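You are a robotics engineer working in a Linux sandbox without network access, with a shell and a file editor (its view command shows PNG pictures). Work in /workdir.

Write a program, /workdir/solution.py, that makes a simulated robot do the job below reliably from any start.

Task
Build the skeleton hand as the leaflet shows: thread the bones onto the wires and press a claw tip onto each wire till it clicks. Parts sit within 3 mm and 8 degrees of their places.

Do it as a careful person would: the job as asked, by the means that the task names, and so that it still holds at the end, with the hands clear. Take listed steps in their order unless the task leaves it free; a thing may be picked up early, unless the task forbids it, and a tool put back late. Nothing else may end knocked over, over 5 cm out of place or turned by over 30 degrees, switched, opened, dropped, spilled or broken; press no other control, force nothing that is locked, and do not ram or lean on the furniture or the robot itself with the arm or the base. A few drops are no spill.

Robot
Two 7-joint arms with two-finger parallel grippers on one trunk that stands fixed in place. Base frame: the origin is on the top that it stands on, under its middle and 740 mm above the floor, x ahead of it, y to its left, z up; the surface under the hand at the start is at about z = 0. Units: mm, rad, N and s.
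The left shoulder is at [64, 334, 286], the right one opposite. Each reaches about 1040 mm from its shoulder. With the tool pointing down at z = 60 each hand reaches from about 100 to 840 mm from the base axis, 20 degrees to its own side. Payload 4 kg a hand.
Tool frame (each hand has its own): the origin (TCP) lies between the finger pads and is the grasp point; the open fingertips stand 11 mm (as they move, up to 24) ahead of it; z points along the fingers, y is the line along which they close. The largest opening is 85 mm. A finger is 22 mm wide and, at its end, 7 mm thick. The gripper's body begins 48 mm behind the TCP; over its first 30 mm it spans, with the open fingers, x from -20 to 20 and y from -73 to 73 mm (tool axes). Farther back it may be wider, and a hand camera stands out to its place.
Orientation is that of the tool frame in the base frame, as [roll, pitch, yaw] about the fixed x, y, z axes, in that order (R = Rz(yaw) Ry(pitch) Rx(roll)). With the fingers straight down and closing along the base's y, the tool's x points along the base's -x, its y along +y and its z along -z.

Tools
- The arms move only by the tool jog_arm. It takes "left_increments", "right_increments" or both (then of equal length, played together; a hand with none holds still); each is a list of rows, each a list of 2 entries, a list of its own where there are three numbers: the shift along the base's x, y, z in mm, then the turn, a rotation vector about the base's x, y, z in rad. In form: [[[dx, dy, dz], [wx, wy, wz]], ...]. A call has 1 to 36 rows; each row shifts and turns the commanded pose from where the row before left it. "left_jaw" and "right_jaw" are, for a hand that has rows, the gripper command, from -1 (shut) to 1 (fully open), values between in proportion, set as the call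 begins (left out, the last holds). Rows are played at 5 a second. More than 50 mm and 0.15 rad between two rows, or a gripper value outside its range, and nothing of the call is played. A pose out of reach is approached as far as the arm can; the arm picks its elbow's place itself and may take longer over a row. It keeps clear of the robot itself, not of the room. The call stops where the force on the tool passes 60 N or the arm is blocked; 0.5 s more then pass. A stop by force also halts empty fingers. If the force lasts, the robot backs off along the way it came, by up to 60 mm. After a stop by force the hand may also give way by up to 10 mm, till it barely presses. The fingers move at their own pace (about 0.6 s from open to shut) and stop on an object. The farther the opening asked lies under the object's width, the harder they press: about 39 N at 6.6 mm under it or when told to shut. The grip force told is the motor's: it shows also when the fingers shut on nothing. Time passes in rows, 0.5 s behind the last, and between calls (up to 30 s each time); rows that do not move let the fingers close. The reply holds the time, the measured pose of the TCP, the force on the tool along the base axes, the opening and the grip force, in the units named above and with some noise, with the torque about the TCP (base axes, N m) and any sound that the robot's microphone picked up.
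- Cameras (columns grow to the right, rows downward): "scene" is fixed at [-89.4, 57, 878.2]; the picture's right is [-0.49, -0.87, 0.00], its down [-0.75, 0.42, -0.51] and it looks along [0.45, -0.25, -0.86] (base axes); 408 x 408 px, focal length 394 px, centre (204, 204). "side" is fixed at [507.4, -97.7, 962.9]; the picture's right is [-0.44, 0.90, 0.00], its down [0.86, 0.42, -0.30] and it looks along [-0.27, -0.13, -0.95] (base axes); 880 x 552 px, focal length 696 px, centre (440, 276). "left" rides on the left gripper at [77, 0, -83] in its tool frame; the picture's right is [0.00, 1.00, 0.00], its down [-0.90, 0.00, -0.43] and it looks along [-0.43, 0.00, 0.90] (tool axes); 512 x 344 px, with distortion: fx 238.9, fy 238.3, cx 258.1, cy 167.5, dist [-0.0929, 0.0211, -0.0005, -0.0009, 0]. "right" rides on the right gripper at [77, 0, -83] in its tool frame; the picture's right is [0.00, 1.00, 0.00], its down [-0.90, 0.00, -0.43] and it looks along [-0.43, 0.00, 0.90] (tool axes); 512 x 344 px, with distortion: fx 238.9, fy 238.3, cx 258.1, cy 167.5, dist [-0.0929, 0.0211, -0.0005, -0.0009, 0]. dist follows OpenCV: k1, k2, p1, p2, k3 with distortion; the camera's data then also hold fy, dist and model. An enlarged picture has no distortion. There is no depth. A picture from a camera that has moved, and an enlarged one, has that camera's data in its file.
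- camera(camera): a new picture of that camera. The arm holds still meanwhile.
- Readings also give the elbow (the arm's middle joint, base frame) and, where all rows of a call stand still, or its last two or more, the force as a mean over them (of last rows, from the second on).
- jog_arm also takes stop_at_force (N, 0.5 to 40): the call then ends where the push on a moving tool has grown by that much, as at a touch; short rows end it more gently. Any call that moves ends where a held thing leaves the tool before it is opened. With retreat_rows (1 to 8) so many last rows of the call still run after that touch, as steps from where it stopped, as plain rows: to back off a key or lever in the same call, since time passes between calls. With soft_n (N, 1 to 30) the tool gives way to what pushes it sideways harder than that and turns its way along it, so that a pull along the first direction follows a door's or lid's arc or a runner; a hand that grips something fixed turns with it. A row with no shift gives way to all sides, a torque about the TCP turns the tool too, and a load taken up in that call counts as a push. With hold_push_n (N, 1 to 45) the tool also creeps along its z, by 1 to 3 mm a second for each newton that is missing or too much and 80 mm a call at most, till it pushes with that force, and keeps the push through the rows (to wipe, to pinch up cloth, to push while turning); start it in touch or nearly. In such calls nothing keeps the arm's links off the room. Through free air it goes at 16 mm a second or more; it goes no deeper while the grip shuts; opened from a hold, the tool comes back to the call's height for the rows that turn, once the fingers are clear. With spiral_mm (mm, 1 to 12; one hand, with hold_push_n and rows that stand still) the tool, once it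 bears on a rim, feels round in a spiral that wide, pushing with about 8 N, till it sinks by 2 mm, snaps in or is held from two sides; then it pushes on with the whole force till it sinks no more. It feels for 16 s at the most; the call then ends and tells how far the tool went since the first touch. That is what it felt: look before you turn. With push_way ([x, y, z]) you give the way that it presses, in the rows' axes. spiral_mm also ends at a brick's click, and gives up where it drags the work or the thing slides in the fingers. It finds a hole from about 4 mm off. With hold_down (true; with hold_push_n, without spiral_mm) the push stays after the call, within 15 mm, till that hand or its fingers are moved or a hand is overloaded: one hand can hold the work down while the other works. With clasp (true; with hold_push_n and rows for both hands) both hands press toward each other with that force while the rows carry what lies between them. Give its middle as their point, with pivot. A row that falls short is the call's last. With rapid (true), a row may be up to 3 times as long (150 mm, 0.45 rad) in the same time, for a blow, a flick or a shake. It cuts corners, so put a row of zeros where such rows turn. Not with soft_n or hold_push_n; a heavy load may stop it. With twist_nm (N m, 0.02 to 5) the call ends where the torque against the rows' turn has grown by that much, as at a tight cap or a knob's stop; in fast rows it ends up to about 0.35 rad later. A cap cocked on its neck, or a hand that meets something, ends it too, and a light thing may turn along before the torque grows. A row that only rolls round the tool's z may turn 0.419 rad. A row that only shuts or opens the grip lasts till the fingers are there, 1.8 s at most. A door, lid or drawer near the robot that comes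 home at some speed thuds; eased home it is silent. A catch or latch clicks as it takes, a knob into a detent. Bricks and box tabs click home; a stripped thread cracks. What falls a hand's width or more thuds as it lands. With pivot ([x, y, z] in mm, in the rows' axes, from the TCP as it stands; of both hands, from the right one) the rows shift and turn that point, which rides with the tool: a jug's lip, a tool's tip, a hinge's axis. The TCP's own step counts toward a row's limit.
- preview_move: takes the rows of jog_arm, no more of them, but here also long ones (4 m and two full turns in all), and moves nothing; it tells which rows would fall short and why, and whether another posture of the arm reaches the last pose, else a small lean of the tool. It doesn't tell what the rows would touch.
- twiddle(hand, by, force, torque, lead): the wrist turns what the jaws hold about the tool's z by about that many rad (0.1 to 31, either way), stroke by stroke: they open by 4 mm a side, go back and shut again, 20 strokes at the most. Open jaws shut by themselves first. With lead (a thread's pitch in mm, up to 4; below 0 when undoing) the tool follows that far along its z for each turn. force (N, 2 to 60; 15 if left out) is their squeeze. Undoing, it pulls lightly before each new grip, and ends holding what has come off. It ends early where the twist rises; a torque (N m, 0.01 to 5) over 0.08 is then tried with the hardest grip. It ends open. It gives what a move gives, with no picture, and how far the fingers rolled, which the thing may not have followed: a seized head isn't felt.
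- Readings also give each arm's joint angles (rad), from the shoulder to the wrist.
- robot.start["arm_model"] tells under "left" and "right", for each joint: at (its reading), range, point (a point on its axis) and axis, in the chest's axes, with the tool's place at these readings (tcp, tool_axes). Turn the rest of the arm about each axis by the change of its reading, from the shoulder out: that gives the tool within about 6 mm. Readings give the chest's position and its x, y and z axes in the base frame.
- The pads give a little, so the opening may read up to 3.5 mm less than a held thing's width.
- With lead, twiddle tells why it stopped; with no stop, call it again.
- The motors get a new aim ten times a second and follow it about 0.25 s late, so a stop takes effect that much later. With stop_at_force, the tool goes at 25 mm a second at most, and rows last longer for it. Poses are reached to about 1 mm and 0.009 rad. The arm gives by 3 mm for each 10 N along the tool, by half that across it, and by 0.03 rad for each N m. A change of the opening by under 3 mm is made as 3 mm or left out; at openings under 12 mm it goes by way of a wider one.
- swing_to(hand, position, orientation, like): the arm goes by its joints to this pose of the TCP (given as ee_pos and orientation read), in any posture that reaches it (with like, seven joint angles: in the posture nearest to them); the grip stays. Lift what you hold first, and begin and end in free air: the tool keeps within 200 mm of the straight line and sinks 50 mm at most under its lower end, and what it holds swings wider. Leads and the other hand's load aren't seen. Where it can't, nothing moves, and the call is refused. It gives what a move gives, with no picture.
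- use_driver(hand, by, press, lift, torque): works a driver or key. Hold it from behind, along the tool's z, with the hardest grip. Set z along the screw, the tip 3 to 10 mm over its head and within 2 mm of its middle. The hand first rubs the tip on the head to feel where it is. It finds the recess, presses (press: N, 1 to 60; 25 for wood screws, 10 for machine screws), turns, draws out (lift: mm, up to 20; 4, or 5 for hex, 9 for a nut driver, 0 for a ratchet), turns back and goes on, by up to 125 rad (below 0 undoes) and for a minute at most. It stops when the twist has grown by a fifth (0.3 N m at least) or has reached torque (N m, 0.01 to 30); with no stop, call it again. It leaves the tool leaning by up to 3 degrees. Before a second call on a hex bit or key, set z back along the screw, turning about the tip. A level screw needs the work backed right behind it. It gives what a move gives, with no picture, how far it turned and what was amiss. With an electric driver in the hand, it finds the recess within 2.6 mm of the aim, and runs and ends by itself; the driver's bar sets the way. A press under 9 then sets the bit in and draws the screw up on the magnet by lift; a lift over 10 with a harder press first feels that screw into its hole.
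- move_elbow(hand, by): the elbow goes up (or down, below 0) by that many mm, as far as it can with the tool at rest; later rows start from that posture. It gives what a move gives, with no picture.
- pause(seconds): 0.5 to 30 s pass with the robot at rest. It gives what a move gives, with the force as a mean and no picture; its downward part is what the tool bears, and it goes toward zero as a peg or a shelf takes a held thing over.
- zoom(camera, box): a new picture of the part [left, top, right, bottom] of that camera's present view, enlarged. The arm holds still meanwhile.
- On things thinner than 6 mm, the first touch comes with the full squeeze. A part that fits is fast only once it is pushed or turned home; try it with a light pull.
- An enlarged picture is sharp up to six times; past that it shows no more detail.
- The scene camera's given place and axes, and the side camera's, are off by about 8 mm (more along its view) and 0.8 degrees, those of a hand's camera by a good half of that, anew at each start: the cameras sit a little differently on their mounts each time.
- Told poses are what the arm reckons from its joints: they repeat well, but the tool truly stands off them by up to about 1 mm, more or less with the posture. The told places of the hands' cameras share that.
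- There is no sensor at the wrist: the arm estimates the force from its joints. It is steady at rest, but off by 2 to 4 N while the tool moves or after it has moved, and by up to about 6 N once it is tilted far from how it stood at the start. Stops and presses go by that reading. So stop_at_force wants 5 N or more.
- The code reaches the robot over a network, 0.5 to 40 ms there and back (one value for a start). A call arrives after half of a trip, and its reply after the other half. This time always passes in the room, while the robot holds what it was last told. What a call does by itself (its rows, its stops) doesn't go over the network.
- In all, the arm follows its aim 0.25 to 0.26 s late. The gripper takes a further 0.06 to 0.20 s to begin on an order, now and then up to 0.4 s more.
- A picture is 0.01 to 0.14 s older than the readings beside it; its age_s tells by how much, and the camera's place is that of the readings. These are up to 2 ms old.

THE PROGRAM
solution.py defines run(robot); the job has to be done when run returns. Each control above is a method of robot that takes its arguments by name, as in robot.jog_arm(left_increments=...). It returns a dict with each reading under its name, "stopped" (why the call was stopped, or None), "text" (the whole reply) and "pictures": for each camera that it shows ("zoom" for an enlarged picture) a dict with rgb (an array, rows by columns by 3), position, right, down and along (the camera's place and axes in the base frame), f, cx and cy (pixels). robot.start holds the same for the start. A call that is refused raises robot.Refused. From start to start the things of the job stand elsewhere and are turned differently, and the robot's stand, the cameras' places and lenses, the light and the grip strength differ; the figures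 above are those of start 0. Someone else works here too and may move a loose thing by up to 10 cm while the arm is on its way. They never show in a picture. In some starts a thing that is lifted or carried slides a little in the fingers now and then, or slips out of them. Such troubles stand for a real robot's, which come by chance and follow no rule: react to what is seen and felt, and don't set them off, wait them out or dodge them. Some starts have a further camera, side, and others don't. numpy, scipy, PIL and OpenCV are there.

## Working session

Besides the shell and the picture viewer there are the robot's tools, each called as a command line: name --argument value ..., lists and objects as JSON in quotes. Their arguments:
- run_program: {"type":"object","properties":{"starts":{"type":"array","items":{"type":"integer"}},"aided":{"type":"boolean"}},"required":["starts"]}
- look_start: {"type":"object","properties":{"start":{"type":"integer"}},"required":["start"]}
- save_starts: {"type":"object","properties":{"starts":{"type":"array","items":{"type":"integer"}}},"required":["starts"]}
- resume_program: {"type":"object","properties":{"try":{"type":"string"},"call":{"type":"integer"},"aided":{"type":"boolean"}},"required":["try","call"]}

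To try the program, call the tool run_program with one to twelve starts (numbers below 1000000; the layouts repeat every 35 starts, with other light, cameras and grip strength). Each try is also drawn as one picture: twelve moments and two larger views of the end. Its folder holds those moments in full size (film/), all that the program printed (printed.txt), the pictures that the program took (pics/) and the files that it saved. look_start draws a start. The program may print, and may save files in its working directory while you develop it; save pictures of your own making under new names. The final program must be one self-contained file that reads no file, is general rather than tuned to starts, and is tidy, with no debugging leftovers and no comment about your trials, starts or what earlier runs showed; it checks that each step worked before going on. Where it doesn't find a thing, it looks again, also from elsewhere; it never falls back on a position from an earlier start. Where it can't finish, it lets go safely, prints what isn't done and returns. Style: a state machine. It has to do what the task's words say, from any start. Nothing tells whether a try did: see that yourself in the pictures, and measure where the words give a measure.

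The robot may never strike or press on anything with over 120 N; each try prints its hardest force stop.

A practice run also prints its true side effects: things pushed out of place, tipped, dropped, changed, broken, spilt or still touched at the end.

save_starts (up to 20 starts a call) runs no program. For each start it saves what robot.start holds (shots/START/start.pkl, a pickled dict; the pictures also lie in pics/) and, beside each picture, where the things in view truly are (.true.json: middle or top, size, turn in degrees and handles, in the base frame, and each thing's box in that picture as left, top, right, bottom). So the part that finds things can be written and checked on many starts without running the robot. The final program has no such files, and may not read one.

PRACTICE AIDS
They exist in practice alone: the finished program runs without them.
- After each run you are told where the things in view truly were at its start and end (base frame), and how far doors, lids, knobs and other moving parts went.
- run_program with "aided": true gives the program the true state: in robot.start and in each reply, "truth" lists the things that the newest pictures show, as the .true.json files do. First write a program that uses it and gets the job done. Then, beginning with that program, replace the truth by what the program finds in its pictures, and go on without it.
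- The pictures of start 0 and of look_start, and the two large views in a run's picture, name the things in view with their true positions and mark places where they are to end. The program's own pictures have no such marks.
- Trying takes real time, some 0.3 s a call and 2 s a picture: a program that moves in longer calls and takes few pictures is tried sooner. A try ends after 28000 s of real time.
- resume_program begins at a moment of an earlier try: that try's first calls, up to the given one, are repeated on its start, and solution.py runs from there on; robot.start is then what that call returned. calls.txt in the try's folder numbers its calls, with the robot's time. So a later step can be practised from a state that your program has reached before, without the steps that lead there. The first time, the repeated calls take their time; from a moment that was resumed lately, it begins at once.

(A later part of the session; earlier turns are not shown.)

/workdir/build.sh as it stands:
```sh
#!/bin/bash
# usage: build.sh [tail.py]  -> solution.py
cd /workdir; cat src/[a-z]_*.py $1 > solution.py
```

```bash
cd /workdir && cat src/h_job.py
```

```text
# ------------------------------------------------------------------ the job

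SURVEY_POSES = ((350, -260, 350, 1.9, 0.2), (300, -80, 370, 1.9, 0.5), (330, -80, 350, 3.1, -0.05),
                (410, -200, 360, 3.1, 0.35), (360, -240, 350, -2.0, 0.1), (330, -40, 360, -1.2, 0.3),
                (340, -150, 380, -0.3, 0.0), (380, -230, 370, -0.9, 0.45))
STEPS = [(kind, wire) for kind in KINDS for wire in np.argsort(KNUCKLE_TOPS).tolist() if kind in LEAFLET_STACKS[wire]]
PURPOSES = ("mount", "stand", "lay", "span", "shift", "nudge")
GRIPPER_THROAT = 48.0
SEARCH_RADIUS = 135.0
TOUCH, HELD_PUSH, HARDEST_PUSH = 7.0, 20.0, 47.0
PRESS_STEP, OUTWARD_GIVE = 4.0, 2.0
MOST_TROUBLES, MOST_SURVEYS, MOST_SEARCHES, MOST_FAILURES, MOST_PRESSES = 40, 12, 40, 10, 6


class Builder:
    """The state machine. Each state is a method that gives the next state, or None at the end."""

    def __init__(self, robot):
        self.robot, self.driver = robot, Driver(robot)
        self.eyes = {hand: Eye(robot.start["pictures"][hand]) for hand in HANDS}
        self.bench = Bench(self.driver.arms)
        self.stacks = [()] * len(FINGERS)
        self.hand = HANDS[0]
        self.loads = dict.fromkeys(HANDS)
        self.part = self.grip = self.mounting = self.lost_at = None
        self.at_wire = False
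        self.troubles = self.surveys = self.searches = self.fruitless = self.misses = self.presses = 0

    def run(self):
        state = self.rise
        while state:
            try:
                state = state()
            except (Trouble, self.robot.Refused) as trouble:
                print(f"{state.__name__}: {trouble}")
                self.troubles += 1
                state = self.recover if self.troubles <= MOST_TROUBLES else self.finish if state != self.finish else None
        self.report()

    # -------------------------------------------------------------- helpers

    @property
    def steps_left(self):
        return [(kind, wire) for kind, wire in STEPS if kind not in self.stacks[wire]]

    @property
    def kind(self):
        return self.steps_left[0][0]

    @property
    def wire(self):
        return self.steps_left[0][1]

    @property
    def pose(self):
        return self.driver.pose(self.hand)

    @property
    def held(self):
        """The part in the working hand, reckoned from its tool."""
        return self.loads[self.hand]

    def room(self, heights=None):
        heights = self.bench.heights() if heights is None else heights
        return self.bench.room(self.hand, heights, self.driver.joints(HANDS[self.hand == HANDS[0]]))

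    def travel(self, tcp, tool, opening=None, heights=None):
        load = self.held and self.held.skin()[::7]
        self.driver.travel(self.room(heights), tcp, tool, None if self.held else opening, load)

    def park(self):
        arm = self.driver.arms[self.hand]
        if not self.driver.is_at(self.hand, *(x[0] for x in arm.forward(PARKED * arm.signs)[:2]), 25):
            self.driver.go(self.room(), PARKED * arm.signs, load=self.held and self.held.skin()[::7])

    def take_turn(self, hand):
        """Makes one hand the working one, with the other parked."""
        self.hand = HANDS[hand == HANDS[0]]
        self.park()
        self.hand = hand

    def zoom(self, box):
        picture = self.robot.zoom(camera=self.hand, box=box)["pictures"]["zoom"]
        return View(self.eyes[self.hand], picture, *self.pose, self.driver.opening(self.hand))

    def look(self, point, width):
        return self.zoom(self.eyes[self.hand].box(*self.pose, point, width))

    def look_round(self, target, aside, above, width, count=2, opening=CLEAR_OPENING, posture=None, but=None):
        views, posture = [], self.driver.joints(self.hand) if posture is None else posture
        for tcp, tool in self.bench.viewpoints(self.hand, target, aside, above, count, opening, posture, but):
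            self.travel(tcp, tool, opening)
            views.append(self.look(target, width))
        return views

    def holds(self, kind):
        opening = self.driver.opening(self.hand)
        return opening > 3 if self.grip.purpose in ("shift", "span") else abs(opening - 2 * kind.radius + 0.7) < 2.3

    def refit_held(self, view, play):
        """Finds the held part anew in a view."""
        part = self.held.carried(view.tcp, view.tool).fit([view], np.array(play), (3, 2, 1.2, 0.8, 0.8), frame=view.tool)
        self.loads[self.hand] = part.seen_from(view.tcp, view.tool)

    def release(self):
        self.loads[self.hand] = None
        self.driver.jaws(self.hand, max(CLEAR_OPENING, self.driver.opening(self.hand) + 12))

    def lower(self, tcp, tool):
        """Goes down to a pose, exactly and with care; tells whether nothing was in the way."""
        if not self.driver.line(self.hand, tcp + 4 * UP, tool, step=5, stop_at_force=TOUCH):
            self.driver.settle(self.hand, tcp + 4 * UP, tool)
            self.driver.line(self.hand, tcp, tool, step=2.5, stop_at_force=TOUCH)
        return self.pose[0][2] < tcp[2] + 2.5

    # -------------------------------------------------------------- looking the bench over

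    def rise(self):
        for hand in HANDS:
            x, y, z = self.driver.pose(hand)[0]
            self.driver.line(hand, np.array([min(x, 420), y, max(z, 360)]))
        return self.survey

    def survey_views(self):
        """Pictures from several poses of the working hand; other poses after each fruitless survey."""
        side, groups = 1 if self.hand == "right" else -1, []
        shift = 90 * heading(2.4 * self.fruitless - 4) * bool(self.fruitless)
        width, height = self.eyes[self.hand].size.tolist()
        for x, y, z, yaw, tilt in SURVEY_POSES:
            tcp = np.array([x, side * y + 30 * (1 - side), z]) + shift * (0.5, side, 0)
            tool = tool_axes(side * yaw + 0.5 * self.fruitless, tilt)
            if self.room().ease(tcp, tool, 20)[0] > 0:
                self.travel(tcp, tool, 20)
                groups.append([self.zoom([left, top, left + width // 2, top + height // 2])
                               for top in (0, height // 2) for left in (0, width // 2)])
        return groups

    def finger_views(self):
        views = []
        for opening in (60, 20):
            self.driver.jaws(self.hand, opening)
            views.append(self.look(self.pose[0], 68))
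        return views

    def take_stock(self, found, kept=()):
        """Enters newly found parts, with the failures of those that were known at their places."""
        for part in found:
            part.failures = max([old.failures for old in self.bench.parts if np.linalg.norm(old.place - part.place) < 45
                                 and old.kind is part.kind and old not in kept] + [0])
        self.bench.parts = list(kept) + found

    def survey(self):
        """Looks over the whole bench with both hands."""
        bench, groups, clouds, worker = self.bench, [], [], self.hand
        self.surveys += 1
        if self.surveys > MOST_SURVEYS or self.fruitless > 4:
            return self.finish
        for hand in sorted(HANDS, key=lambda hand: (hand == worker) == bool(self.loads[worker])):
            self.take_turn(hand)
            views = self.survey_views()
            groups += views
            if bench.leaflets is None:
                clouds.append(calibrate(self.eyes[hand], views, self.finger_views()))
        if clouds:
            bench.leaflets = find_leaflets(groups, np.vstack(clouds))
            bench.walls = find_walls(groups, bench.leaflets)
        views = [view for group in groups for view in group]
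        votes = Votes(views, (20, bench.walls[1] + 22), (bench.walls[0] - 22, 600), bench.leaflets)
        palm = find_palm(votes, views, self.stacks)
        if palm is None:
            self.fruitless += 1
            return self.survey
        parts = find_parts(votes, views, palm, [])
        bench.boards, bench.clutter = find_clutter(groups, parts + [palm], bench.leaflets)
        bench.palm = palm
        self.take_stock(parts)
        for part in parts:
            part.adopt(bench.rested(part))
        return self.check if self.at_wire else self.choose

    def search(self):
        """Looks over the surroundings of a place where a part has gone missing."""
        bench, middle, self.lost_at = self.bench, self.lost_at * (1, 1, 0), None
        self.searches += 1
        if self.searches > MOST_SEARCHES:
            return self.finish
        views = self.look_round(middle, 110, 335, 2.4 * SEARCH_RADIUS, 4, 20, but=bench.palm)
        low, high = middle[:2] - SEARCH_RADIUS - 25, middle[:2] + SEARCH_RADIUS + 25
        votes = Votes(views, np.maximum(low, (20, bench.walls[1] + 22)), np.minimum(high, (bench.walls[0] - 22, 600)), bench.leaflets)
        kept = [part for part in bench.parts if np.linalg.norm(part.place - middle) > SEARCH_RADIUS - 20]
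        self.take_stock([bench.rested(part) for part in find_parts(votes, views, bench.palm, kept)], kept)
        wanted = collections.Counter(kind for kind, _ in self.steps_left)
        return self.survey if wanted - collections.Counter(part.kind for part in bench.parts) else self.choose

    # -------------------------------------------------------------- taking a part

    def choose(self):
        """Picks the part, the hand and the grip for the next step."""
        if self.held:
            return self.carry
        if not self.steps_left:
            return self.finish
        bench = self.bench
        parts = [part for part in bench.parts if part.kind is self.kind and part.failures < MOST_FAILURES]
        parts.sort(key=lambda part: (int(part.failures), -part.failures, np.linalg.norm(part.place - bench.palm.place)))
        hands = sorted(HANDS, key=lambda hand: -max([m.merit for m in bench.mountings(hand, self.wire)] + [-9]) - 0.15 * (hand == self.hand))
        stubborn = [(True, "nudge", part, rank) for part in parts[:1] if int(part.failures) % 3 == 2 for rank in (0, 1)]
        for clutter, purpose, part, rank in stubborn + list(itertools.product((True, False), PURPOSES, parts, (0, 1))):
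            grip = bench.grip(hands[(rank + int(part.failures) // 2) % 2], part, purpose, self.wire, clutter=clutter)
            if grip:
                self.part, self.grip, self.lost_at = part, grip, part.place
                self.take_turn(grip.hand)
                return self.inspect
        self.fruitless += 1
        bench.shunned = {hand: [] for hand in HANDS}
        return self.survey

    def inspect(self):
        """Looks at the chosen part from near by, and settles the grip."""
        part, bench = self.part, self.bench
        posture = self.driver.arms[self.hand].posture(self.grip.tcp, self.grip.tool)
        views = self.look_round(part.place, 55, 215, 85, 2, self.grip.opening, posture, part)
        others = bench.near(part.place, part)
        part.refind(views, np.array([6, 6, 3, 0.2, 0.2, 0.2]), 7 * heading(circle(5)), others)
        rested = bench.rested(part).fit(views, np.array([3, 3, 0, 0, 0, 0.2]), (3, 2, 1.2, 0.8), others)
        if agreement(rested, views, others) > agreement(part, views, others) - 0.07:
            part.adopt(rested)
        if agreement(part, views, others, 40) < 0.7 - 0.04 * part.failures:
            part.failures += 0.5
            return self.search
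        for clutter in (True, False):
            grip = bench.grip(self.hand, part, self.grip.purpose, self.wire, posture, clutter)
            if grip:
                self.grip = grip
                return self.pick
        part.failures += 0.5
        return self.choose

    def pick(self):
        """Takes the chosen part, after a last look at it."""
        part, (hand, tcp, tool, opening, purpose, _), driver = self.part, self.grip, self.driver
        self.travel(tcp + HOVER * UP, tool, opening, self.bench.heights(clutter=False))
        others, before = self.bench.near(part.place, part), part.place
        view = self.look(part.place, 75)
        part.fit([view], np.array([1.3, 1.3, 0.5, 0.02, 0.02, 0.02]), (2.5, 1.5, 1, 0.8), others)
        likeness, shift = part.likeness(view, others), part.place - before
        if likeness is None or likeness > 0.55 - 0.05 * part.failures and np.linalg.norm(shift) < 4:
            driver.line(hand, tcp + shift + HOVER * UP, tool)
            if self.lower(tcp + shift, tool):
                if purpose == "nudge":
                    return self.nudge
                driver.jaws(hand, 0)
                if self.holds(part.kind):
                    self.loads[hand], self.misses = part.gripped(*self.pose), 0
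                    self.bench.parts.remove(part)
                    driver.lift(hand, HOVER, step=25)
                    return self.carry
                driver.jaws(hand, opening)
            driver.line(hand, tcp + shift + HOVER * UP, step=25)
        part.failures += 1
        return self.choose

    def nudge(self):
        """Pushes the chosen part out of its tight place."""
        start = self.pose[0]
        self.driver.line(self.hand, start + self.grip.stroke, step=4, stop_at_force=2 * TOUCH)
        self.part.place = self.lost_at = self.part.place + self.pose[0] - start
        self.part.failures += 1
        self.driver.lift(self.hand, HOVER, step=25)
        return self.search

    def carry(self):
        """Decides where the held part goes, and by another way over the wire after each miss."""
        tilt = righting_tilt(self.held.axes[:, 2])
        mountings = [m for m in self.bench.mountings(self.hand, self.wire) if abs(m.tilt - tilt) < 0.18]
        if not mountings or self.misses > 4 or self.grip.purpose == "span":
            return self.set_down
        self.mounting = mountings[min(2 * max(self.misses - 1, 0), len(mountings) - 1)]
        return self.aim

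    def set_down(self):
        """Stands the held part on a free place, or lays it there handily."""
        purposes = SETTINGS_DOWN[self.grip.purpose]
        for again in (False, True):
            pose = next(filter(None, (self.bench.setting_down(self.hand, self.part, self.held, purpose, self.wire) for purpose in purposes)), None)
            if pose is None:
                raise Trouble("there is no free place for the part")
            if not self.driver.is_at(self.hand, pose[0] + HOVER * UP, pose[1], 8):
                self.travel(pose[0] + HOVER * UP, pose[1])
            if not again:
                self.refit_held(self.look(self.held.carried(*self.pose).place, 60), (1.5, 0.4, 1.5, 0.02, 0.08, 0.02))
        if not self.lower(pose[0] - 0.3 * UP, pose[1]) and self.pose[0][2] > pose[0][2] + 6 and not self.misses:
            self.misses += 1
            self.driver.lift(self.hand, HOVER, step=25)
            return self.survey
        part = self.bench.rested(self.held.carried(*self.pose))
        part.failures = self.part.failures + 0.3
        self.bench.parts.append(part)
        self.release()
        self.driver.lift(self.hand, HOVER, step=25)
        return self.choose

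    # -------------------------------------------------------------- putting a part on its wire

    def refit_palm(self, views):
        """Finds the palm anew in some views; tells whether it is there."""
        palm = Palm(self.bench.palm.place, self.bench.palm.yaw, self.stacks)
        palm.fit(views, np.array([6, 6, 1.5, 0.003, 0.003, 0.06]), (7, 4, 2, 1.2, 0.8, 0.8))
        scores = [score for score in (palm.likeness(view) for view in views) if score is not None]
        if min(scores, default=0) < 0.55:
            return False
        self.bench.palm = palm
        return True

    def look_ahead(self):
        """A view of the held part and of what lies ahead of it."""
        tcp, tool = self.pose
        return self.look(tcp + tool @ (0, 0, 32), 100)

    def over_wire(self, height):
        """The pose that holds the part upright on the wire's line, its foot so high over the wire's tip."""
        lean = np.cross(self.mounting.tool @ self.held.axes[:, 2], UP)
        tool = turn(lean * ramp(np.linalg.norm(lean), 0.02, 0.05)) @ self.mounting.tool
        foot = self.held.place - self.held.kind.foot * self.held.axes[:, 2]
        return self.bench.palm.tip(self.wire) + height * UP - tool @ foot, tool

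    def over_palm(self):
        return self.over_wire(self.bench.clear_height() + 14 - self.bench.palm.tip(self.wire)[2])

    def palm_stays(self, view):
        palm = Palm(self.bench.palm.place, self.bench.palm.yaw, self.stacks)
        before = palm.tip(self.wire)
        self.held.carried(view.tcp, view.tool).paint(view, view.free, (IVORY, DARK), 0)
        palm.fit([view], np.array([4, 4, 0.01, 0, 0, 0.04]), (4, 2, 1.2))
        return np.linalg.norm(palm.tip(self.wire) - before) < 2.5 and (palm.likeness(view) or 1) > 0.45

    def aim(self):
        """Finds the wire and the held part in the same pictures, and lines them up."""
        driver, views, (tcp, tool) = self.driver, [], self.over_palm()
        places = sorted((tcp + side * tool[:, 1] for side in self.mounting.sides), key=lambda p: np.linalg.norm(p - self.pose[0]))
        self.travel(places[0], tool)
        for place in places:
            if views:
                driver.line(self.hand, place, tool)
            views.append(self.look_ahead())
            self.refit_held(views[-1], (2, 0.4, 1.5, 0.015, 0.04, 0.015))
        for view in views:
            self.held.carried(view.tcp, view.tool).paint(view, view.free, (IVORY, DARK), 0)
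        if not self.refit_palm(views):
            self.misses += 1
            return self.survey
        if abs(righting_tilt(self.held.axes[:, 2]) - self.mounting.tilt) > 0.22:
            return self.carry
        driver.line(self.hand, *self.over_palm())
        driver.line(self.hand, *self.over_wire(7), step=5, stop_at_force=TOUCH)
        view, before = self.look_ahead(), self.held.place
        self.refit_held(view, (1, 0.3, 1, 0.005, 0.02, 0.005))
        if np.linalg.norm(self.held.place - before) > 1.2 or not self.palm_stays(view):
            return self.back_off
        self.held.place = (self.held.place + before) / 2
        driver.settle(self.hand, *self.over_wire(5))
        self.at_wire, self.presses, driver.heard = True, 0, ""
        return self.push_on if self.kind is CLAW else self.thread

    def back_off(self):
        """Draws the held part up from the wire, for another try."""
        self.misses += 1
        self.driver.lift(self.hand, self.over_palm()[0][2] - self.pose[0][2], step=15)
        self.at_wire = False
        return self.carry

    def depth_on_wire(self):
        return self.bench.palm.tip(self.wire)[2] - self.held.carried(*self.pose).bottom()

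    def ease_off(self):
        if self.driver.push(self.hand) > 5:
            self.driver.lift(self.hand, 0.3 * self.driver.push(self.hand))

    def leave_wire(self):
        top = max(self.bench.palm.tip(self.wire)[2] + 30, self.bench.palm.seat(self.wire)[2] + self.kind.length + 15)
        self.release()
        self.driver.lift(self.hand, top + PAD_FRONT - self.pose[0][2], step=25)
        return self.check

    def thread(self):
        """Lowers the held bone over the wire, and lets go of it once it is well on."""
        driver, palm = self.driver, self.bench.palm
        deepest = min(palm.tip(self.wire)[2] - palm.seat(self.wire)[2] - 1.5, GRIPPER_THROAT - 5 + self.held.place[2] + self.kind.foot)
        tcp, tool = self.over_wire(0)
        depths = np.linspace(LEAST_DEPTH, deepest, 8)
        clear = self.room(self.bench.heights_round(self.wire)).ease(tcp - depths[:, None] * UP, tool, CLEAR_OPENING) > 0
        if not driver.line(self.hand, *self.over_wire(-7), step=2, stop_at_force=TOUCH):
            driver.line(self.hand, *self.over_wire(-depths[clear].max(initial=LEAST_DEPTH)), step=5, stop_at_force=TOUCH + 3)
        self.ease_off()
        return self.leave_wire() if self.depth_on_wire() > 10 and self.palm_stays(self.look_ahead()) else self.back_off

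    def push_on(self):
        """Sets the held claw tip on the wire and pushes it down."""
        driver = self.driver
        driver.line(self.hand, *self.over_wire(-CLAW_DEPTH - 2), step=1.3, stop_at_force=TOUCH)
        if self.depth_on_wire() < 1.5:
            return self.back_off
        tcp, tool = self.over_wire(-CLAW_DEPTH - 11)
        inward = unit((driver.arms[self.hand].shoulder - tcp) * (1, 1, 0))
        driver.line(self.hand, tcp + OUTWARD_GIVE * inward, tool, step=1.6, stop_at_force=HELD_PUSH)
        self.ease_off()
        return self.leave_wire()

    def press(self):
        """Sets the shut fingertips on the claw's point, guides it over the wire and presses till it clicks."""
        driver, tool, point = self.driver, self.mounting.tool, self.part.world(CLAW.head * UP)
        self.presses += 1
        has_clicked, touch = driver.has_heard_click(), point - fingertip(0) * tool[:, 2]
        self.travel(touch + 30 * UP, tool, 0, heights_of(self.part, self.bench.heights()))
        driver.line(self.hand, touch + 9 * UP, tool)
        driver.settle(self.hand, touch + 9 * UP, tool)
        if driver.line(self.hand, touch - 14 * UP, tool, step=1.3, stop_at_force=TOUCH):
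            goal = self.pose[0] + self.bench.palm.tip(self.wire) - point
            driver.lift(self.hand, -PRESS_STEP)
            for _ in range(14):
                tcp, axes = self.pose
                driver.play(self.hand, [[((goal - tcp) * (0.7, 0.7, 0) - PRESS_STEP * UP) / 2, turn_between(axes, tool) / 4]] * 2)
                if driver.has_heard_click() and (not has_clicked or driver.push(self.hand) > 22) or driver.push(self.hand) > HARDEST_PUSH:
                    break
        driver.lift(self.hand, 0.6 * driver.push(self.hand) + 35, step=8)
        return self.check

    def check(self):
        """Looks from the side whether the part is on its wire."""
        kind, wire, bench, stacks = self.kind, self.wire, self.bench, self.stacks
        bare = bench.palm
        bench.palm = bare.bearing(wire, kind)
        try:
            views = self.look_round(bare.seat(wire), 135, 165, 120, but=bench.palm)
        finally:
            bench.palm = bare
        self.stacks = bare.bearing(wire, kind).stacks
        found = self.refit_palm(views)
        part = Part(kind, bench.palm.seat(wire) - kind.head * UP, UP)
        bare = Palm(bench.palm.place, bench.palm.yaw, stacks)
        is_on = found and max(fills(part, bare, view) for view in views) > 0.55
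        seat = part.place[2]
        proud = part.fit(views, np.array([1, 1, 5, 0.05, 0.05, 0]), (7, 4, 2, 1.2, 0.8), [bare]).place[2] - seat
        has_clicked, is_true = self.driver.has_heard_click(), proud < 1.8 and part.axis[2] > np.cos(0.07)
        if is_on and (kind is not CLAW or has_clicked and (is_true or self.presses > 1) or is_true and self.presses > 1):
            self.at_wire, self.fruitless = False, 0
            return self.choose
        self.stacks, bench.palm, self.part = stacks, bare, part
        if is_on:
            return self.press if self.presses < MOST_PRESSES else self.finish
        self.at_wire, self.lost_at = not found, bare.seat(wire)
        return self.search if found else self.survey

    # -------------------------------------------------------------- trouble, and the end

    def recover(self):
        """Gets the hand clear, and finds out how things stand."""
        if self.held and not self.holds(self.held.kind):
            self.loads[self.hand], self.lost_at = None, self.pose[0]
        if self.pose[0][2] < 250:
            if not self.held and self.driver.opening(self.hand) < CLEAR_OPENING:
                self.driver.jaws(self.hand, CLEAR_OPENING)
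            self.driver.lift(self.hand, min(250 - self.pose[0][2], 130), step=25)
        if self.held:
            self.at_wire, self.misses = False, self.misses + 1
            return self.carry
        if self.at_wire:
            return self.check
        if self.part:
            self.part.failures += 1
        return self.survey if self.lost_at is None else self.search

    def finish(self):
        """Lets go of what is held, and takes both hands clear."""
        pose = self.held and self.bench.setting_down(self.hand, self.part, self.held, "leave", self.wire)
        if pose:
            self.travel(pose[0] + HOVER * UP, pose[1])
            self.lower(*pose)
            self.release()
            self.driver.lift(self.hand, HOVER, step=25)
        self.take_turn(self.hand)
        self.park()

    def report(self):
        for kind, wire in self.steps_left:
            print(f"Not done: the {kind.name} of the {FINGERS[wire]}.")
        if not self.steps_left:
            print("The hand is built.")


def run(robot):
    Builder(robot).run()
```

```bash
cd /workdir && ./build.sh dev/t_log.py && echo ok
```

```text
ok
```

run_program --starts '[16,19,20,21,22,23,24,26,27,28,29,30]'

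```text
start 16: the program ran to its end; ended at 1622 s after 1266 calls; force stops 0; side effects: none; picture: runs/027_start16/film.png
truly, at the start (base frame, mm): bony palm middle [304.0, -190.0, 87.0], turned -93.0 degrees; long finger bone middle [240.0, 48.0, 21.0], turned 120.0 degrees; long finger bone middle [424.0, -478.0, 21.0], turned 178.0 degrees; long finger bone middle [206.0, -98.0, 21.0], turned 54.0 degrees; long finger bone middle [248.0, -450.0, 21.0], turned 148.0 degrees; long finger bone middle [324.0, -518.0, 21.0], turned -174.0 degrees; short finger bone middle [189.0, 53.0, 14.0], turned 172.0 degrees; short finger bone middle [184.0, -163.0, 14.0], turned -43.0 degrees; short finger bone middle [186.0, -274.0, 14.0], turned -22.0 degrees; short finger bone middle [421.0, -263.0, 14.0], turned -152.0 degrees; claw tip middle [358.0, -56.0, 7.0], turned -23.0 degrees; claw tip middle [199.0, -415.0, 7.0], turned -65.0 degrees; claw tip middle [231.0, -232.0, 7.0], turned -31.0 degrees; claw tip middle [303.0, -378.0, 19.0], turned -132.0 degrees; claw tip middle [464.0, -481.0, 7.0], turned 99.0 degrees; leaflet middle [563.0, -197.0, 133.0], turned -90.0 degrees
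truly, at the end (base frame, mm): bony palm middle [304.0, -190.0, 87.0], turned -93.0 degrees; long finger bone middle [300.0, -258.0, 98.0], turned 41.0 degrees; long finger bone middle [306.0, -157.0, 109.0], turned -141.0 degrees; long finger bone middle [308.0, -120.0, 79.0], turned 55.0 degrees; long finger bone middle [304.0, -191.0, 115.0], turned -129.0 degrees; long finger bone middle [302.0, -225.0, 110.0], turned -116.0 degrees; short finger bone middle [304.0, -191.0, 150.0], turned 109.0 degrees; short finger bone middle [300.0, -258.0, 133.0], turned -4.0 degrees; short finger bone middle [302.0, -225.0, 145.0], turned -102.0 degrees; short finger bone middle [306.0, -157.0, 144.0], turned -159.0 degrees; claw tip middle [441.0, -53.0, 7.0], turned -23.0 degrees; claw tip middle [302.0, -225.0, 176.0], turned -54.0 degrees; claw tip middle [306.0, -157.0, 175.0], turned 27.0 degrees; claw tip middle [308.0, -119.0, 118.0], turned 45.0 degrees; claw tip middle [300.0, -258.0, 164.0], turned 67.0 degrees
set_down: stopped in row 27 (left hand): the held thing left the tool; the commanded pose is now the measured one
Not done: the claw tip of the middle finger.

start 19: the program ran to its end; ended at 2127 s after 1788 calls; force stops 0; side effects: none; picture: runs/027_start19/film.png
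truly, at the start (base frame, mm): bony palm middle [244.0, -100.0, 87.0], turned 85.0 degrees; long finger bone middle [251.0, 27.0, 21.0], turned -97.0 degrees; long finger bone middle [353.0, -89.0, 21.0], turned -69.0 degrees; long finger bone middle [122.0, 94.0, 21.0], turned 138.0 degrees; long finger bone middle [163.0, -406.0, 21.0], turned -170.0 degrees; long finger bone middle [133.0, -292.0, 21.0], turned 124.0 degrees; short finger bone middle [189.0, 85.0, 26.0], turned 85.0 degrees; short finger bone middle [127.0, -155.0, 14.0], turned 168.0 degrees; short finger bone middle [263.0, 200.0, 14.0], turned -42.0 degrees; short finger bone middle [265.0, -368.0, 14.0], turned 120.0 degrees; claw tip middle [126.0, -204.0, 7.0], turned -78.0 degrees; claw tip middle [250.0, -258.0, 19.0], turned -133.0 degrees; claw tip middle [88.0, 65.0, 7.0], turned 116.0 degrees; claw tip middle [302.0, -253.0, 18.0], turned 51.0 degrees; claw tip middle [394.0, -380.0, 7.0], turned 13.0 degrees; leaflet middle [481.0, -100.0, 133.0], turned -90.0 degrees
truly, at the end (base frame, mm): bony palm middle [244.0, -99.0, 87.0], turned 86.0 degrees; long finger bone middle [249.0, -32.0, 98.0], turned 107.0 degrees; long finger bone middle [239.0, -170.0, 79.0], turned -17.0 degrees; long finger bone middle [241.0, -133.0, 109.0], turned -159.0 degrees; long finger bone middle [244.0, -99.0, 115.0], turned 43.0 degrees; long finger bone middle [246.0, -65.0, 110.0], turned -32.0 degrees; short finger bone middle [241.0, -133.0, 144.0], turned 65.0 degrees; short finger bone middle [248.0, -32.0, 133.0], turned -153.0 degrees; short finger bone middle [246.0, -65.0, 145.0], turned -46.0 degrees; short finger bone middle [244.0, -99.0, 150.0], turned -165.0 degrees; claw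 tip middle [239.0, -170.0, 118.0], turned -51.0 degrees; claw tip middle [241.0, -133.0, 175.0], turned -82.0 degrees; claw tip middle [248.0, -32.0, 164.0], turned -43.0 degrees; claw tip middle [321.0, -400.0, 7.0], turned 90.0 degrees; claw tip middle [454.0, -510.0, 7.0], turned 91.0 degrees
inspect: there is no clear way for the arm
choose: there is no clear way for the arm
inspect: there is no clear way for the arm
search: there is no clear way for the arm
inspect: there is no clear way for the arm
search: there is no clear way for the arm
inspect: there is no place to look from
search: there is no clear way for the arm
inspect: there is no place to look from
search: there is no clear way for the arm
inspect: there is no place to look from
search: there is no clear way for the arm
inspect: there is no clear way for the arm
search: there is no clear way for the arm
inspect: there is no clear way for the arm
search: there is no clear way for the arm
inspect: there is no clear way for the arm
search: there is no clear way for the arm
inspect: there is no clear way for the arm
choose: there is no clear way for the arm
inspect: there is no clear way for the arm
search: there is no clear way for the arm
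Not done: the claw tip of the ring finger.
Not done: the claw tip of the middle finger.

start 20: the program ran to its end; ended at 1581 s after 1201 calls; force stops 0; side effects: none; picture: runs/027_start20/film.png
truly, at the start (base frame, mm): bony palm middle [290.0, -66.0, 87.0], turned -84.0 degrees; long finger bone middle [319.0, 182.0, 21.0], turned 77.0 degrees; long finger bone middle [192.0, -326.0, 21.0], turned 36.0 degrees; long finger bone middle [437.0, 132.0, 33.0], turned 5.0 degrees; long finger bone middle [301.0, -232.0, 21.0], turned 74.0 degrees; long finger bone middle [402.0, -171.0, 21.0], turned -5.0 degrees; short finger bone middle [455.0, 201.0, 14.0], turned -67.0 degrees; short finger bone middle [190.0, -14.0, 14.0], turned 54.0 degrees; short finger bone middle [230.0, 142.0, 14.0], turned -173.0 degrees; short finger bone middle [345.0, -417.0, 14.0], turned -141.0 degrees; claw tip middle [404.0, 24.0, 7.0], turned 31.0 degrees; claw tip middle [351.0, -370.0, 7.0], turned -106.0 degrees; claw tip middle [391.0, -80.0, 7.0], turned -4.0 degrees; claw tip middle [241.0, -222.0, 7.0], turned 45.0 degrees; claw tip middle [489.0, -363.0, 7.0], turned 123.0 degrees; leaflet middle [568.0, -104.0, 133.0], turned -89.0 degrees
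truly, at the end (base frame, mm): bony palm middle [289.0, -65.0, 87.0], turned -84.0 degrees; long finger bone middle [285.0, -32.0, 109.0], turned 55.0 degrees; long finger bone middle [292.0, -100.0, 110.0], turned -7.0 degrees; long finger bone middle [289.0, -66.0, 115.0], turned 167.0 degrees; long finger bone middle [296.0, -132.0, 98.0], turned 79.0 degrees; long finger bone middle [282.0, 5.0, 79.0], turned 30.0 degrees; short finger bone middle [293.0, -100.0, 145.0], turned -61.0 degrees; short finger bone middle [297.0, -133.0, 133.0], turned 30.0 degrees; short finger bone middle [286.0, -32.0, 144.0], turned 119.0 degrees; short finger bone middle [289.0, -66.0, 150.0], turned -90.0 degrees; claw tip middle [296.0, -133.0, 164.0], turned -70.0 degrees; claw tip middle [289.0, -67.0, 181.0], turned 39.0 degrees; claw tip middle [282.0, 5.0, 118.0], turned -120.0 degrees; claw tip middle [286.0, -33.0, 175.0], turned -9.0 degrees; claw tip middle [293.0, -100.0, 176.0], turned -157.0 degrees
aim: stopped in row 5 (left hand): the held thing left the tool; the commanded pose is now the measured one
set_down: stopped in row 8 (left hand): the held thing left the tool; the commanded pose is now the measured one
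The hand is built.

start 21: the program ran to its end; ended at 1497 s after 1112 calls; force stops 1, the hardest at 60 N; side effects: none; picture: runs/027_start21/film.png
truly, at the start (base frame, mm): bony palm middle [257.0, -21.0, 87.0], turned -90.0 degrees; long finger bone middle [350.0, -14.0, 21.0], turned -103.0 degrees; long finger bone middle [167.0, -134.0, 21.0], turned -74.0 degrees; long finger bone middle [116.0, 183.0, 21.0], turned 99.0 degrees; long finger bone middle [405.0, -65.0, 21.0], turned 27.0 degrees; long finger bone middle [357.0, -302.0, 21.0], turned -57.0 degrees; short finger bone middle [232.0, 229.0, 10.0], turned 173.0 degrees; short finger bone middle [127.0, -176.0, 14.0], turned 125.0 degrees; short finger bone middle [158.0, -54.0, 14.0], turned 31.0 degrees; short finger bone middle [156.0, -318.0, 14.0], turned 18.0 degrees; claw tip middle [343.0, -115.0, 7.0], turned -127.0 degrees; claw tip middle [134.0, -143.0, 7.0], turned -84.0 degrees; claw tip middle [434.0, 222.0, 7.0], turned -117.0 degrees; claw tip middle [348.0, -169.0, 7.0], turned -67.0 degrees; claw tip middle [157.0, -216.0, 7.0], turned -159.0 degrees; leaflet middle [532.0, -46.0, 133.0], turned -90.0 degrees
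truly, at the end (base frame, mm): bony palm middle [256.0, -21.0, 87.0], turned -90.0 degrees; long finger bone middle [255.0, 50.0, 79.0], turned -108.0 degrees; long finger bone middle [255.0, -88.0, 98.0], turned -22.0 degrees; long finger bone middle [255.0, -56.0, 110.0], turned 23.0 degrees; long finger bone middle [255.0, 12.0, 109.0], turned 100.0 degrees; long finger bone middle [255.0, -22.0, 115.0], turned 34.0 degrees; short finger bone middle [256.0, -22.0, 150.0], turned -66.0 degrees; short finger bone middle [256.0, 12.0, 144.0], turned -10.0 degrees; short finger bone middle [255.0, -88.0, 133.0], turned 48.0 degrees; short finger bone middle [256.0, -56.0, 145.0], turned -77.0 degrees; claw tip middle [256.0, -89.0, 164.0], turned 63.0 degrees; claw tip middle [256.0, -55.0, 176.0], turned 93.0 degrees; claw tip middle [255.0, 50.0, 118.0], turned 169.0 degrees; claw tip middle [255.0, 12.0, 175.0], turned 53.0 degrees; claw tip middle [255.0, -21.0, 181.0], turned -73.0 degrees
press: stopped in row 2 (left hand): the force on the tool passed its limit at 60 N (the readings are from after the stop); the commanded pose is now the measured one
The hand is built.

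start 22: the program ran to its end; ended at 1137 s after 946 calls; force stops 0; side effects: none; picture: runs/027_start22/film.png
truly, at the start (base frame, mm): bony palm middle [230.0, -127.0, 87.0], turned -107.0 degrees; long finger bone middle [373.0, 227.0, 10.0], turned -90.0 degrees; long finger bone middle [436.0, -34.0, 21.0], turned 125.0 degrees; long finger bone middle [411.0, -102.0, 21.0], turned 5.0 degrees; long finger bone middle [456.0, -403.0, 21.0], turned 154.0 degrees; long finger bone middle [401.0, -348.0, 33.0], turned 27.0 degrees; short finger bone middle [178.0, 93.0, 14.0], turned 56.0 degrees; short finger bone middle [338.0, -233.0, 14.0], turned 165.0 degrees; short finger bone middle [396.0, 206.0, 14.0], turned 14.0 degrees; short finger bone middle [365.0, -57.0, 14.0], turned 67.0 degrees; claw tip middle [446.0, 38.0, 7.0], turned -83.0 degrees; claw tip middle [220.0, -411.0, 7.0], turned -108.0 degrees; claw tip middle [231.0, 26.0, 7.0], turned -154.0 degrees; claw tip middle [334.0, -328.0, 19.0], turned 141.0 degrees; claw tip middle [401.0, -214.0, 7.0], turned 15.0 degrees; leaflet middle [581.0, -100.0, 133.0], turned -90.0 degrees
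truly, at the end (base frame, mm): bony palm middle [230.0, -128.0, 87.0], turned -107.0 degrees; long finger bone middle [230.0, -129.0, 115.0], turned -107.0 degrees; long finger bone middle [211.0, -193.0, 98.0], turned 79.0 degrees; long finger bone middle [251.0, -60.0, 79.0], turned 8.0 degrees; long finger bone middle [220.0, -161.0, 110.0], turned -84.0 degrees; long finger bone middle [240.0, -96.0, 109.0], turned 88.0 degrees; short finger bone middle [220.0, -161.0, 145.0], turned 43.0 degrees; short finger bone middle [211.0, -193.0, 133.0], turned 163.0 degrees; short finger bone middle [230.0, -129.0, 150.0], turned 50.0 degrees; short finger bone middle [240.0, -96.0, 144.0], turned 51.0 degrees; claw tip middle [230.0, -128.0, 182.0], turned -63.0 degrees; claw tip middle [239.0, -96.0, 175.0], turned 70.0 degrees; claw tip middle [251.0, -60.0, 118.0], turned -53.0 degrees; claw tip middle [220.0, -162.0, 176.0], turned 76.0 degrees; claw tip middle [210.0, -193.0, 164.0], turned 68.0 degrees
The hand is built.

start 23: the program ran to its end; ended at 1287 s after 958 calls; force stops 0; side effects: none; picture: runs/027_start23/film.png
truly, at the start (base frame, mm): bony palm middle [292.0, -168.0, 87.0], turned 61.0 degrees; long finger bone middle [333.0, -13.0, 21.0], turned -3.0 degrees; long finger bone middle [428.0, -402.0, 21.0], turned -112.0 degrees; long finger bone middle [411.0, -48.0, 21.0], turned 89.0 degrees; long finger bone middle [146.0, -145.0, 21.0], turned 90.0 degrees; long finger bone middle [244.0, -437.0, 21.0], turned -180.0 degrees; short finger bone middle [163.0, 55.0, 14.0], turned 18.0 degrees; short finger bone middle [330.0, -381.0, 26.0], turned -12.0 degrees; short finger bone middle [217.0, 129.0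, 14.0], turned -16.0 degrees; short finger bone middle [303.0, -447.0, 14.0], turned 153.0 degrees; claw tip middle [256.0, -29.0, 7.0], turned -22.0 degrees; claw tip middle [168.0, -347.0, 7.0], turned -62.0 degrees; claw tip middle [389.0, 141.0, 7.0], turned 82.0 degrees; claw tip middle [197.0, -325.0, 18.0], turned 163.0 degrees; claw tip middle [165.0, -255.0, 7.0], turned 8.0 degrees; leaflet middle [531.0, -150.0, 133.0], turned -90.0 degrees
truly, at the end (base frame, mm): bony palm middle [292.0, -168.0, 87.0], turned 60.0 degrees; long finger bone middle [326.0, -110.0, 98.0], turned 146.0 degrees; long finger bone middle [310.0, -139.0, 110.0], turned -53.0 degrees; long finger bone middle [276.0, -197.0, 109.0], turned 150.0 degrees; long finger bone middle [258.0, -230.0, 79.0], turned 132.0 degrees; long finger bone middle [293.0, -168.0, 115.0], turned -97.0 degrees; short finger bone middle [276.0, -197.0, 144.0], turned 37.0 degrees; short finger bone middle [326.0, -110.0, 133.0], turned 65.0 degrees; short finger bone middle [310.0, -138.0, 145.0], turned -53.0 degrees; short finger bone middle [293.0, -168.0, 150.0], turned -115.0 degrees; claw tip middle [257.0, -230.0, 118.0], turned 76.0 degrees; claw tip middle [310.0, -138.0, 176.0], turned 67.0 degrees; claw tip middle [293.0, -167.0, 181.0], turned 155.0 degrees; claw tip middle [276.0, -197.0, 175.0], turned 14.0 degrees; claw tip middle [326.0, -110.0, 164.0], turned 60.0 degrees
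The hand is built.

start 24: the program ran to its end; ended at 1121 s after 869 calls; force stops 0; side effects: none; picture: runs/027_start24/film.png
truly, at the start (base frame, mm): bony palm middle [259.0, -219.0, 87.0], turned -95.0 degrees; long finger bone middle [396.0, -289.0, 21.0], turned -131.0 degrees; long finger bone middle [355.0, -138.0, 21.0], turned 1.0 degrees; long finger bone middle [237.0, 24.0, 21.0], turned 84.0 degrees; long finger bone middle [133.0, -455.0, 21.0], turned 5.0 degrees; long finger bone middle [404.0, -167.0, 21.0], turned 119.0 degrees; short finger bone middle [411.0, 56.0, 14.0], turned -177.0 degrees; short finger bone middle [374.0, -480.0, 26.0], turned 97.0 degrees; short finger bone middle [176.0, -82.0, 26.0], turned -90.0 degrees; short finger bone middle [284.0, -374.0, 14.0], turned 110.0 degrees; claw tip middle [236.0, -23.0, 19.0], turned 167.0 degrees; claw tip middle [378.0, -337.0, 7.0], turned -8.0 degrees; claw tip middle [174.0, 27.0, 7.0], turned 101.0 degrees; claw tip middle [311.0, -516.0, 7.0], turned -133.0 degrees; claw tip middle [146.0, -256.0, 7.0], turned -30.0 degrees; leaflet middle [531.0, -250.0, 133.0], turned -90.0 degrees
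truly, at the end (base frame, mm): bony palm middle [259.0, -220.0, 87.0], turned -95.0 degrees; long finger bone middle [252.0, -287.0, 98.0], turned -77.0 degrees; long finger bone middle [265.0, -149.0, 79.0], turned -63.0 degrees; long finger bone middle [255.0, -254.0, 110.0], turned 77.0 degrees; long finger bone middle [258.0, -221.0, 115.0], turned 24.0 degrees; long finger bone middle [261.0, -187.0, 109.0], turned -163.0 degrees; short finger bone middle [255.0, -255.0, 145.0], turned -163.0 degrees; short finger bone middle [261.0, -187.0, 144.0], turned 76.0 degrees; short finger bone middle [252.0, -287.0, 133.0], turned -140.0 degrees; short finger bone middle [258.0, -221.0, 150.0], turned 120.0 degrees; claw tip middle [252.0, -287.0, 164.0], turned 128.0 degrees; claw tip middle [265.0, -149.0, 118.0], turned 158.0 degrees; claw tip middle [262.0, -187.0, 175.0], turned 165.0 degrees; claw tip middle [255.0, -255.0, 176.0], turned -67.0 degrees; claw tip middle [258.0, -221.0, 181.0], turned 154.0 degrees
The hand is built.

start 26: the program ran to its end; ended at 1061 s after 827 calls; force stops 0; side effects: none; picture: runs/027_start26/film.png
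truly, at the start (base frame, mm): bony palm middle [211.0, -204.0, 87.0], turned -79.0 degrees; long finger bone middle [329.0, -19.0, 21.0], turned -93.0 degrees; long finger bone middle [259.0, -422.0, 21.0], turned -64.0 degrees; long finger bone middle [254.0, 102.0, 21.0], turned 138.0 degrees; long finger bone middle [390.0, -459.0, 21.0], turned -176.0 degrees; long finger bone middle [466.0, -168.0, 21.0], turned -111.0 degrees; short finger bone middle [561.0, 104.0, 14.0], turned 137.0 degrees; short finger bone middle [404.0, -70.0, 14.0], turned -139.0 degrees; short finger bone middle [460.0, -225.0, 14.0], turned -140.0 degrees; short finger bone middle [396.0, -150.0, 14.0], turned 139.0 degrees; claw tip middle [342.0, 140.0, 7.0], turned -64.0 degrees; claw tip middle [369.0, -443.0, 7.0], turned 127.0 degrees; claw tip middle [513.0, 161.0, 7.0], turned 52.0 degrees; claw tip middle [492.0, -413.0, 7.0], turned 4.0 degrees; claw tip middle [367.0, -281.0, 7.0], turned -126.0 degrees; pin cap middle [483.0, 148.0, 7.0], turned -92.0 degrees
truly, at the end (base frame, mm): bony palm middle [211.0, -204.0, 87.0], turned -79.0 degrees; long finger bone middle [196.0, -134.0, 79.0], turned -83.0 degrees; long finger bone middle [224.0, -271.0, 98.0], turned 30.0 degrees; long finger bone middle [211.0, -204.0, 115.0], turned 124.0 degrees; long finger bone middle [218.0, -238.0, 110.0], turned 158.0 degrees; long finger bone middle [204.0, -171.0, 109.0], turned -133.0 degrees; short finger bone middle [211.0, -205.0, 150.0], turned -32.0 degrees; short finger bone middle [204.0, -171.0, 144.0], turned -146.0 degrees; short finger bone middle [218.0, -238.0, 145.0], turned -156.0 degrees; short finger bone middle [224.0, -271.0, 133.0], turned 134.0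 degrees; claw tip middle [211.0, -204.0, 181.0], turned 31.0 degrees; claw tip middle [224.0, -270.0, 164.0], turned 118.0 degrees; claw tip middle [218.0, -238.0, 176.0], turned 154.0 degrees; claw tip middle [204.0, -172.0, 175.0], turned 73.0 degrees; claw tip middle [197.0, -134.0, 118.0], turned -48.0 degrees
The hand is built.

start 27: the program ran to its end; ended at 1156 s after 917 calls; force stops 0; side effects: none; picture: runs/027_start27/film.png
truly, at the start (base frame, mm): bony palm middle [277.0, 200.0, 87.0], turned 5.0 degrees; long finger bone middle [453.0, 190.0, 21.0], turned -138.0 degrees; long finger bone middle [432.0, 59.0, 21.0], turned -128.0 degrees; long finger bone middle [342.0, 364.0, 33.0], turned 94.0 degrees; long finger bone middle [405.0, -42.0, 33.0], turned -20.0 degrees; long finger bone middle [373.0, -131.0, 21.0], turned 170.0 degrees; short finger bone middle [448.0, 101.0, 14.0], turned 158.0 degrees; short finger bone middle [240.0, 5.0, 14.0], turned 20.0 degrees; short finger bone middle [227.0, 81.0, 14.0], turned 82.0 degrees; short finger bone middle [482.0, 59.0, 14.0], turned 101.0 degrees; claw tip middle [468.0, 345.0, 19.0], turned -36.0 degrees; claw tip middle [453.0, 249.0, 7.0], turned -17.0 degrees; claw tip middle [252.0, 377.0, 7.0], turned -164.0 degrees; claw tip middle [333.0, -118.0, 7.0], turned -69.0 degrees; claw tip middle [243.0, 36.0, 7.0], turned -112.0 degrees; pin cap middle [419.0, 462.0, 7.0], turned -90.0 degrees
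truly, at the end (base frame, mm): bony palm middle [277.0, 200.0, 87.0], turned 5.0 degrees; long finger bone middle [207.0, 194.0, 79.0], turned -107.0 degrees; long finger bone middle [244.0, 198.0, 109.0], turned -171.0 degrees; long finger bone middle [345.0, 207.0, 98.0], turned 103.0 degrees; long finger bone middle [312.0, 204.0, 110.0], turned 27.0 degrees; long finger bone middle [278.0, 201.0, 115.0], turned -150.0 degrees; short finger bone middle [244.0, 197.0, 144.0], turned 164.0 degrees; short finger bone middle [312.0, 204.0, 145.0], turned 118.0 degrees; short finger bone middle [345.0, 207.0, 133.0], turned 148.0 degrees; short finger bone middle [278.0, 201.0, 150.0], turned 64.0 degrees; claw tip middle [312.0, 204.0, 176.0], turned -123.0 degrees; claw tip middle [244.0, 197.0, 175.0], turned -160.0 degrees; claw tip middle [278.0, 201.0, 181.0], turned 9.0 degrees; claw tip middle [345.0, 206.0, 164.0], turned 162.0 degrees; claw tip middle [207.0, 194.0, 118.0], turned 29.0 degrees
The hand is built.

start 28: the program ran to its end; ended at 1197 s after 929 calls; force stops 0; side effects: me cap2 was pushed out of place; picture: runs/027_start28/film.png
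truly, at the start (base frame, mm): bony palm middle [160.0, -158.0, 87.0], turned -74.0 degrees; long finger bone middle [370.0, -204.0, 21.0], turned -36.0 degrees; long finger bone middle [340.0, -72.0, 21.0], turned -129.0 degrees; long finger bone middle [364.0, 163.0, 21.0], turned -48.0 degrees; long finger bone middle [396.0, -257.0, 21.0], turned 144.0 degrees; long finger bone middle [316.0, -275.0, 21.0], turned 140.0 degrees; short finger bone middle [295.0, -126.0, 14.0], turned -66.0 degrees; short finger bone middle [262.0, -308.0, 26.0], turned 33.0 degrees; short finger bone middle [289.0, -177.0, 14.0], turned -101.0 degrees; short finger bone middle [328.0, -185.0, 14.0], turned -85.0 degrees; claw tip middle [302.0, 211.0, 7.0], turned -169.0 degrees; claw tip middle [391.0, -400.0, 7.0], turned 107.0 degrees; claw tip middle [183.0, 33.0, 7.0], turned 76.0 degrees; claw tip middle [262.0, -438.0, 7.0], turned -165.0 degrees; claw tip middle [357.0, -22.0, 7.0], turned -30.0 degrees; leaflet middle [530.0, -133.0, 133.0], turned -91.0 degrees
truly, at the end (base frame, mm): bony palm middle [160.0, -157.0, 87.0], turned -74.0 degrees; long finger bone middle [150.0, -126.0, 109.0], turned -52.0 degrees; long finger bone middle [178.0, -223.0, 98.0], turned -155.0 degrees; long finger bone middle [159.0, -158.0, 115.0], turned -49.0 degrees; long finger bone middle [169.0, -191.0, 110.0], turned -140.0 degrees; long finger bone middle [139.0, -90.0, 79.0], turned 160.0 degrees; short finger bone middle [150.0, -126.0, 144.0], turned -98.0 degrees; short finger bone middle [160.0, -159.0, 150.0], turned -7.0 degrees; short finger bone middle [178.0, -223.0, 133.0], turned -134.0 degrees; short finger bone middle [169.0, -191.0, 145.0], turned -97.0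 degrees; claw tip middle [160.0, -158.0, 181.0], turned 75.0 degrees; claw tip middle [151.0, -126.0, 175.0], turned -98.0 degrees; claw tip middle [140.0, -89.0, 118.0], turned -69.0 degrees; claw tip middle [169.0, -191.0, 176.0], turned 111.0 degrees; claw tip middle [179.0, -222.0, 164.0], turned -141.0 degrees
The hand is built.

start 29: the program ran to its end; ended at 1260 s after 960 calls; force stops 0; side effects: none; picture: runs/027_start29/film.png
truly, at the start (base frame, mm): bony palm middle [347.0, -145.0, 87.0], turned -90.0 degrees; long finger bone middle [136.0, 125.0, 10.0], turned -56.0 degrees; long finger bone middle [496.0, -110.0, 21.0], turned 142.0 degrees; long finger bone middle [230.0, -130.0, 21.0], turned 77.0 degrees; long finger bone middle [495.0, -31.0, 21.0], turned 20.0 degrees; long finger bone middle [247.0, -370.0, 21.0], turned -54.0 degrees; short finger bone middle [449.0, -28.0, 10.0], turned 5.0 degrees; short finger bone middle [428.0, -184.0, 14.0], turned 23.0 degrees; short finger bone middle [525.0, 126.0, 14.0], turned -60.0 degrees; short finger bone middle [455.0, -279.0, 14.0], turned -80.0 degrees; claw tip middle [236.0, -174.0, 7.0], turned -122.0 degrees; claw tip middle [286.0, -274.0, 7.0], turned 33.0 degrees; claw tip middle [262.0, -225.0, 7.0], turned -118.0 degrees; claw tip middle [410.0, -412.0, 7.0], turned 135.0 degrees; claw tip middle [227.0, -65.0, 7.0], turned -155.0 degrees; leaflet middle [631.0, -150.0, 133.0], turned -90.0 degrees
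truly, at the end (base frame, mm): bony palm middle [347.0, -145.0, 87.0], turned -90.0 degrees; long finger bone middle [347.0, -145.0, 115.0], turned 22.0 degrees; long finger bone middle [347.0, -212.0, 98.0], turned -164.0 degrees; long finger bone middle [347.0, -73.0, 79.0], turned 93.0 degrees; long finger bone middle [347.0, -111.0, 109.0], turned -21.0 degrees; long finger bone middle [347.0, -179.0, 110.0], turned -45.0 degrees; short finger bone middle [347.0, -145.0, 150.0], turned 117.0 degrees; short finger bone middle [347.0, -212.0, 133.0], turned -53.0 degrees; short finger bone middle [347.0, -179.0, 145.0], turned -90.0 degrees; short finger bone middle [347.0, -111.0, 144.0], turned -78.0 degrees; claw tip middle [347.0, -74.0, 118.0], turned 105.0 degrees; claw tip middle [347.0, -146.0, 181.0], turned -132.0 degrees; claw tip middle [347.0, -212.0, 164.0], turned 62.0 degrees; claw tip middle [347.0, -180.0, 176.0], turned 83.0 degrees; claw tip middle [347.0, -112.0, 175.0], turned 14.0 degrees
pick: stopped in row 2 (left hand): the held thing left the tool; the commanded pose is now the measured one
set_down: stopped in row 6 (left hand): the held thing left the tool; the commanded pose is now the measured one
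The hand is built.

start 30: the program ran to its end; ended at 1155 s after 899 calls; force stops 0; side effects: none; picture: runs/027_start30/film.png
truly, at the start (base frame, mm): bony palm middle [211.0, -219.0, 87.0], turned -9.0 degrees; long finger bone middle [398.0, -69.0, 21.0], turned 37.0 degrees; long finger bone middle [482.0, -456.0, 21.0], turned -114.0 degrees; long finger bone middle [429.0, -292.0, 21.0], turned 149.0 degrees; long finger bone middle [402.0, -490.0, 21.0], turned -116.0 degrees; long finger bone middle [248.0, -472.0, 21.0], turned 86.0 degrees; short finger bone middle [354.0, -112.0, 14.0], turned -102.0 degrees; short finger bone middle [191.0, -316.0, 14.0], turned 149.0 degrees; short finger bone middle [462.0, 41.0, 14.0], turned 70.0 degrees; short finger bone middle [399.0, -156.0, 14.0], turned -104.0 degrees; claw tip middle [132.0, 80.0, 7.0], turned -40.0 degrees; claw tip middle [192.0, -418.0, 7.0], turned 143.0 degrees; claw tip middle [223.0, 12.0, 7.0], turned 154.0 degrees; claw tip middle [463.0, -235.0, 7.0], turned -42.0 degrees; claw tip middle [348.0, -313.0, 7.0], turned 91.0 degrees; drying board middle [347.0, -395.0, 10.0], turned -90.0 degrees
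truly, at the end (base frame, mm): bony palm middle [210.0, -219.0, 87.0], turned -9.0 degrees; long finger bone middle [140.0, -209.0, 79.0], turned 17.0 degrees; long finger bone middle [211.0, -220.0, 115.0], turned -176.0 degrees; long finger bone middle [277.0, -230.0, 98.0], turned 171.0 degrees; long finger bone middle [245.0, -225.0, 110.0], turned -28.0 degrees; long finger bone middle [178.0, -214.0, 109.0], turned 164.0 degrees; short finger bone middle [178.0, -214.0, 144.0], turned -120.0 degrees; short finger bone middle [277.0, -230.0, 133.0], turned -165.0 degrees; short finger bone middle [212.0, -219.0, 150.0], turned -121.0 degrees; short finger bone middle [245.0, -225.0, 145.0], turned -120.0 degrees; claw tip middle [211.0, -219.0, 181.0], turned 142.0 degrees; claw tip middle [178.0, -214.0, 175.0], turned 43.0 degrees; claw tip middle [140.0, -208.0, 118.0], turned -31.0 degrees; claw tip middle [245.0, -224.0, 176.0], turned -141.0 degrees; claw tip middle [278.0, -229.0, 164.0], turned 62.0 degrees
The hand is built.
```

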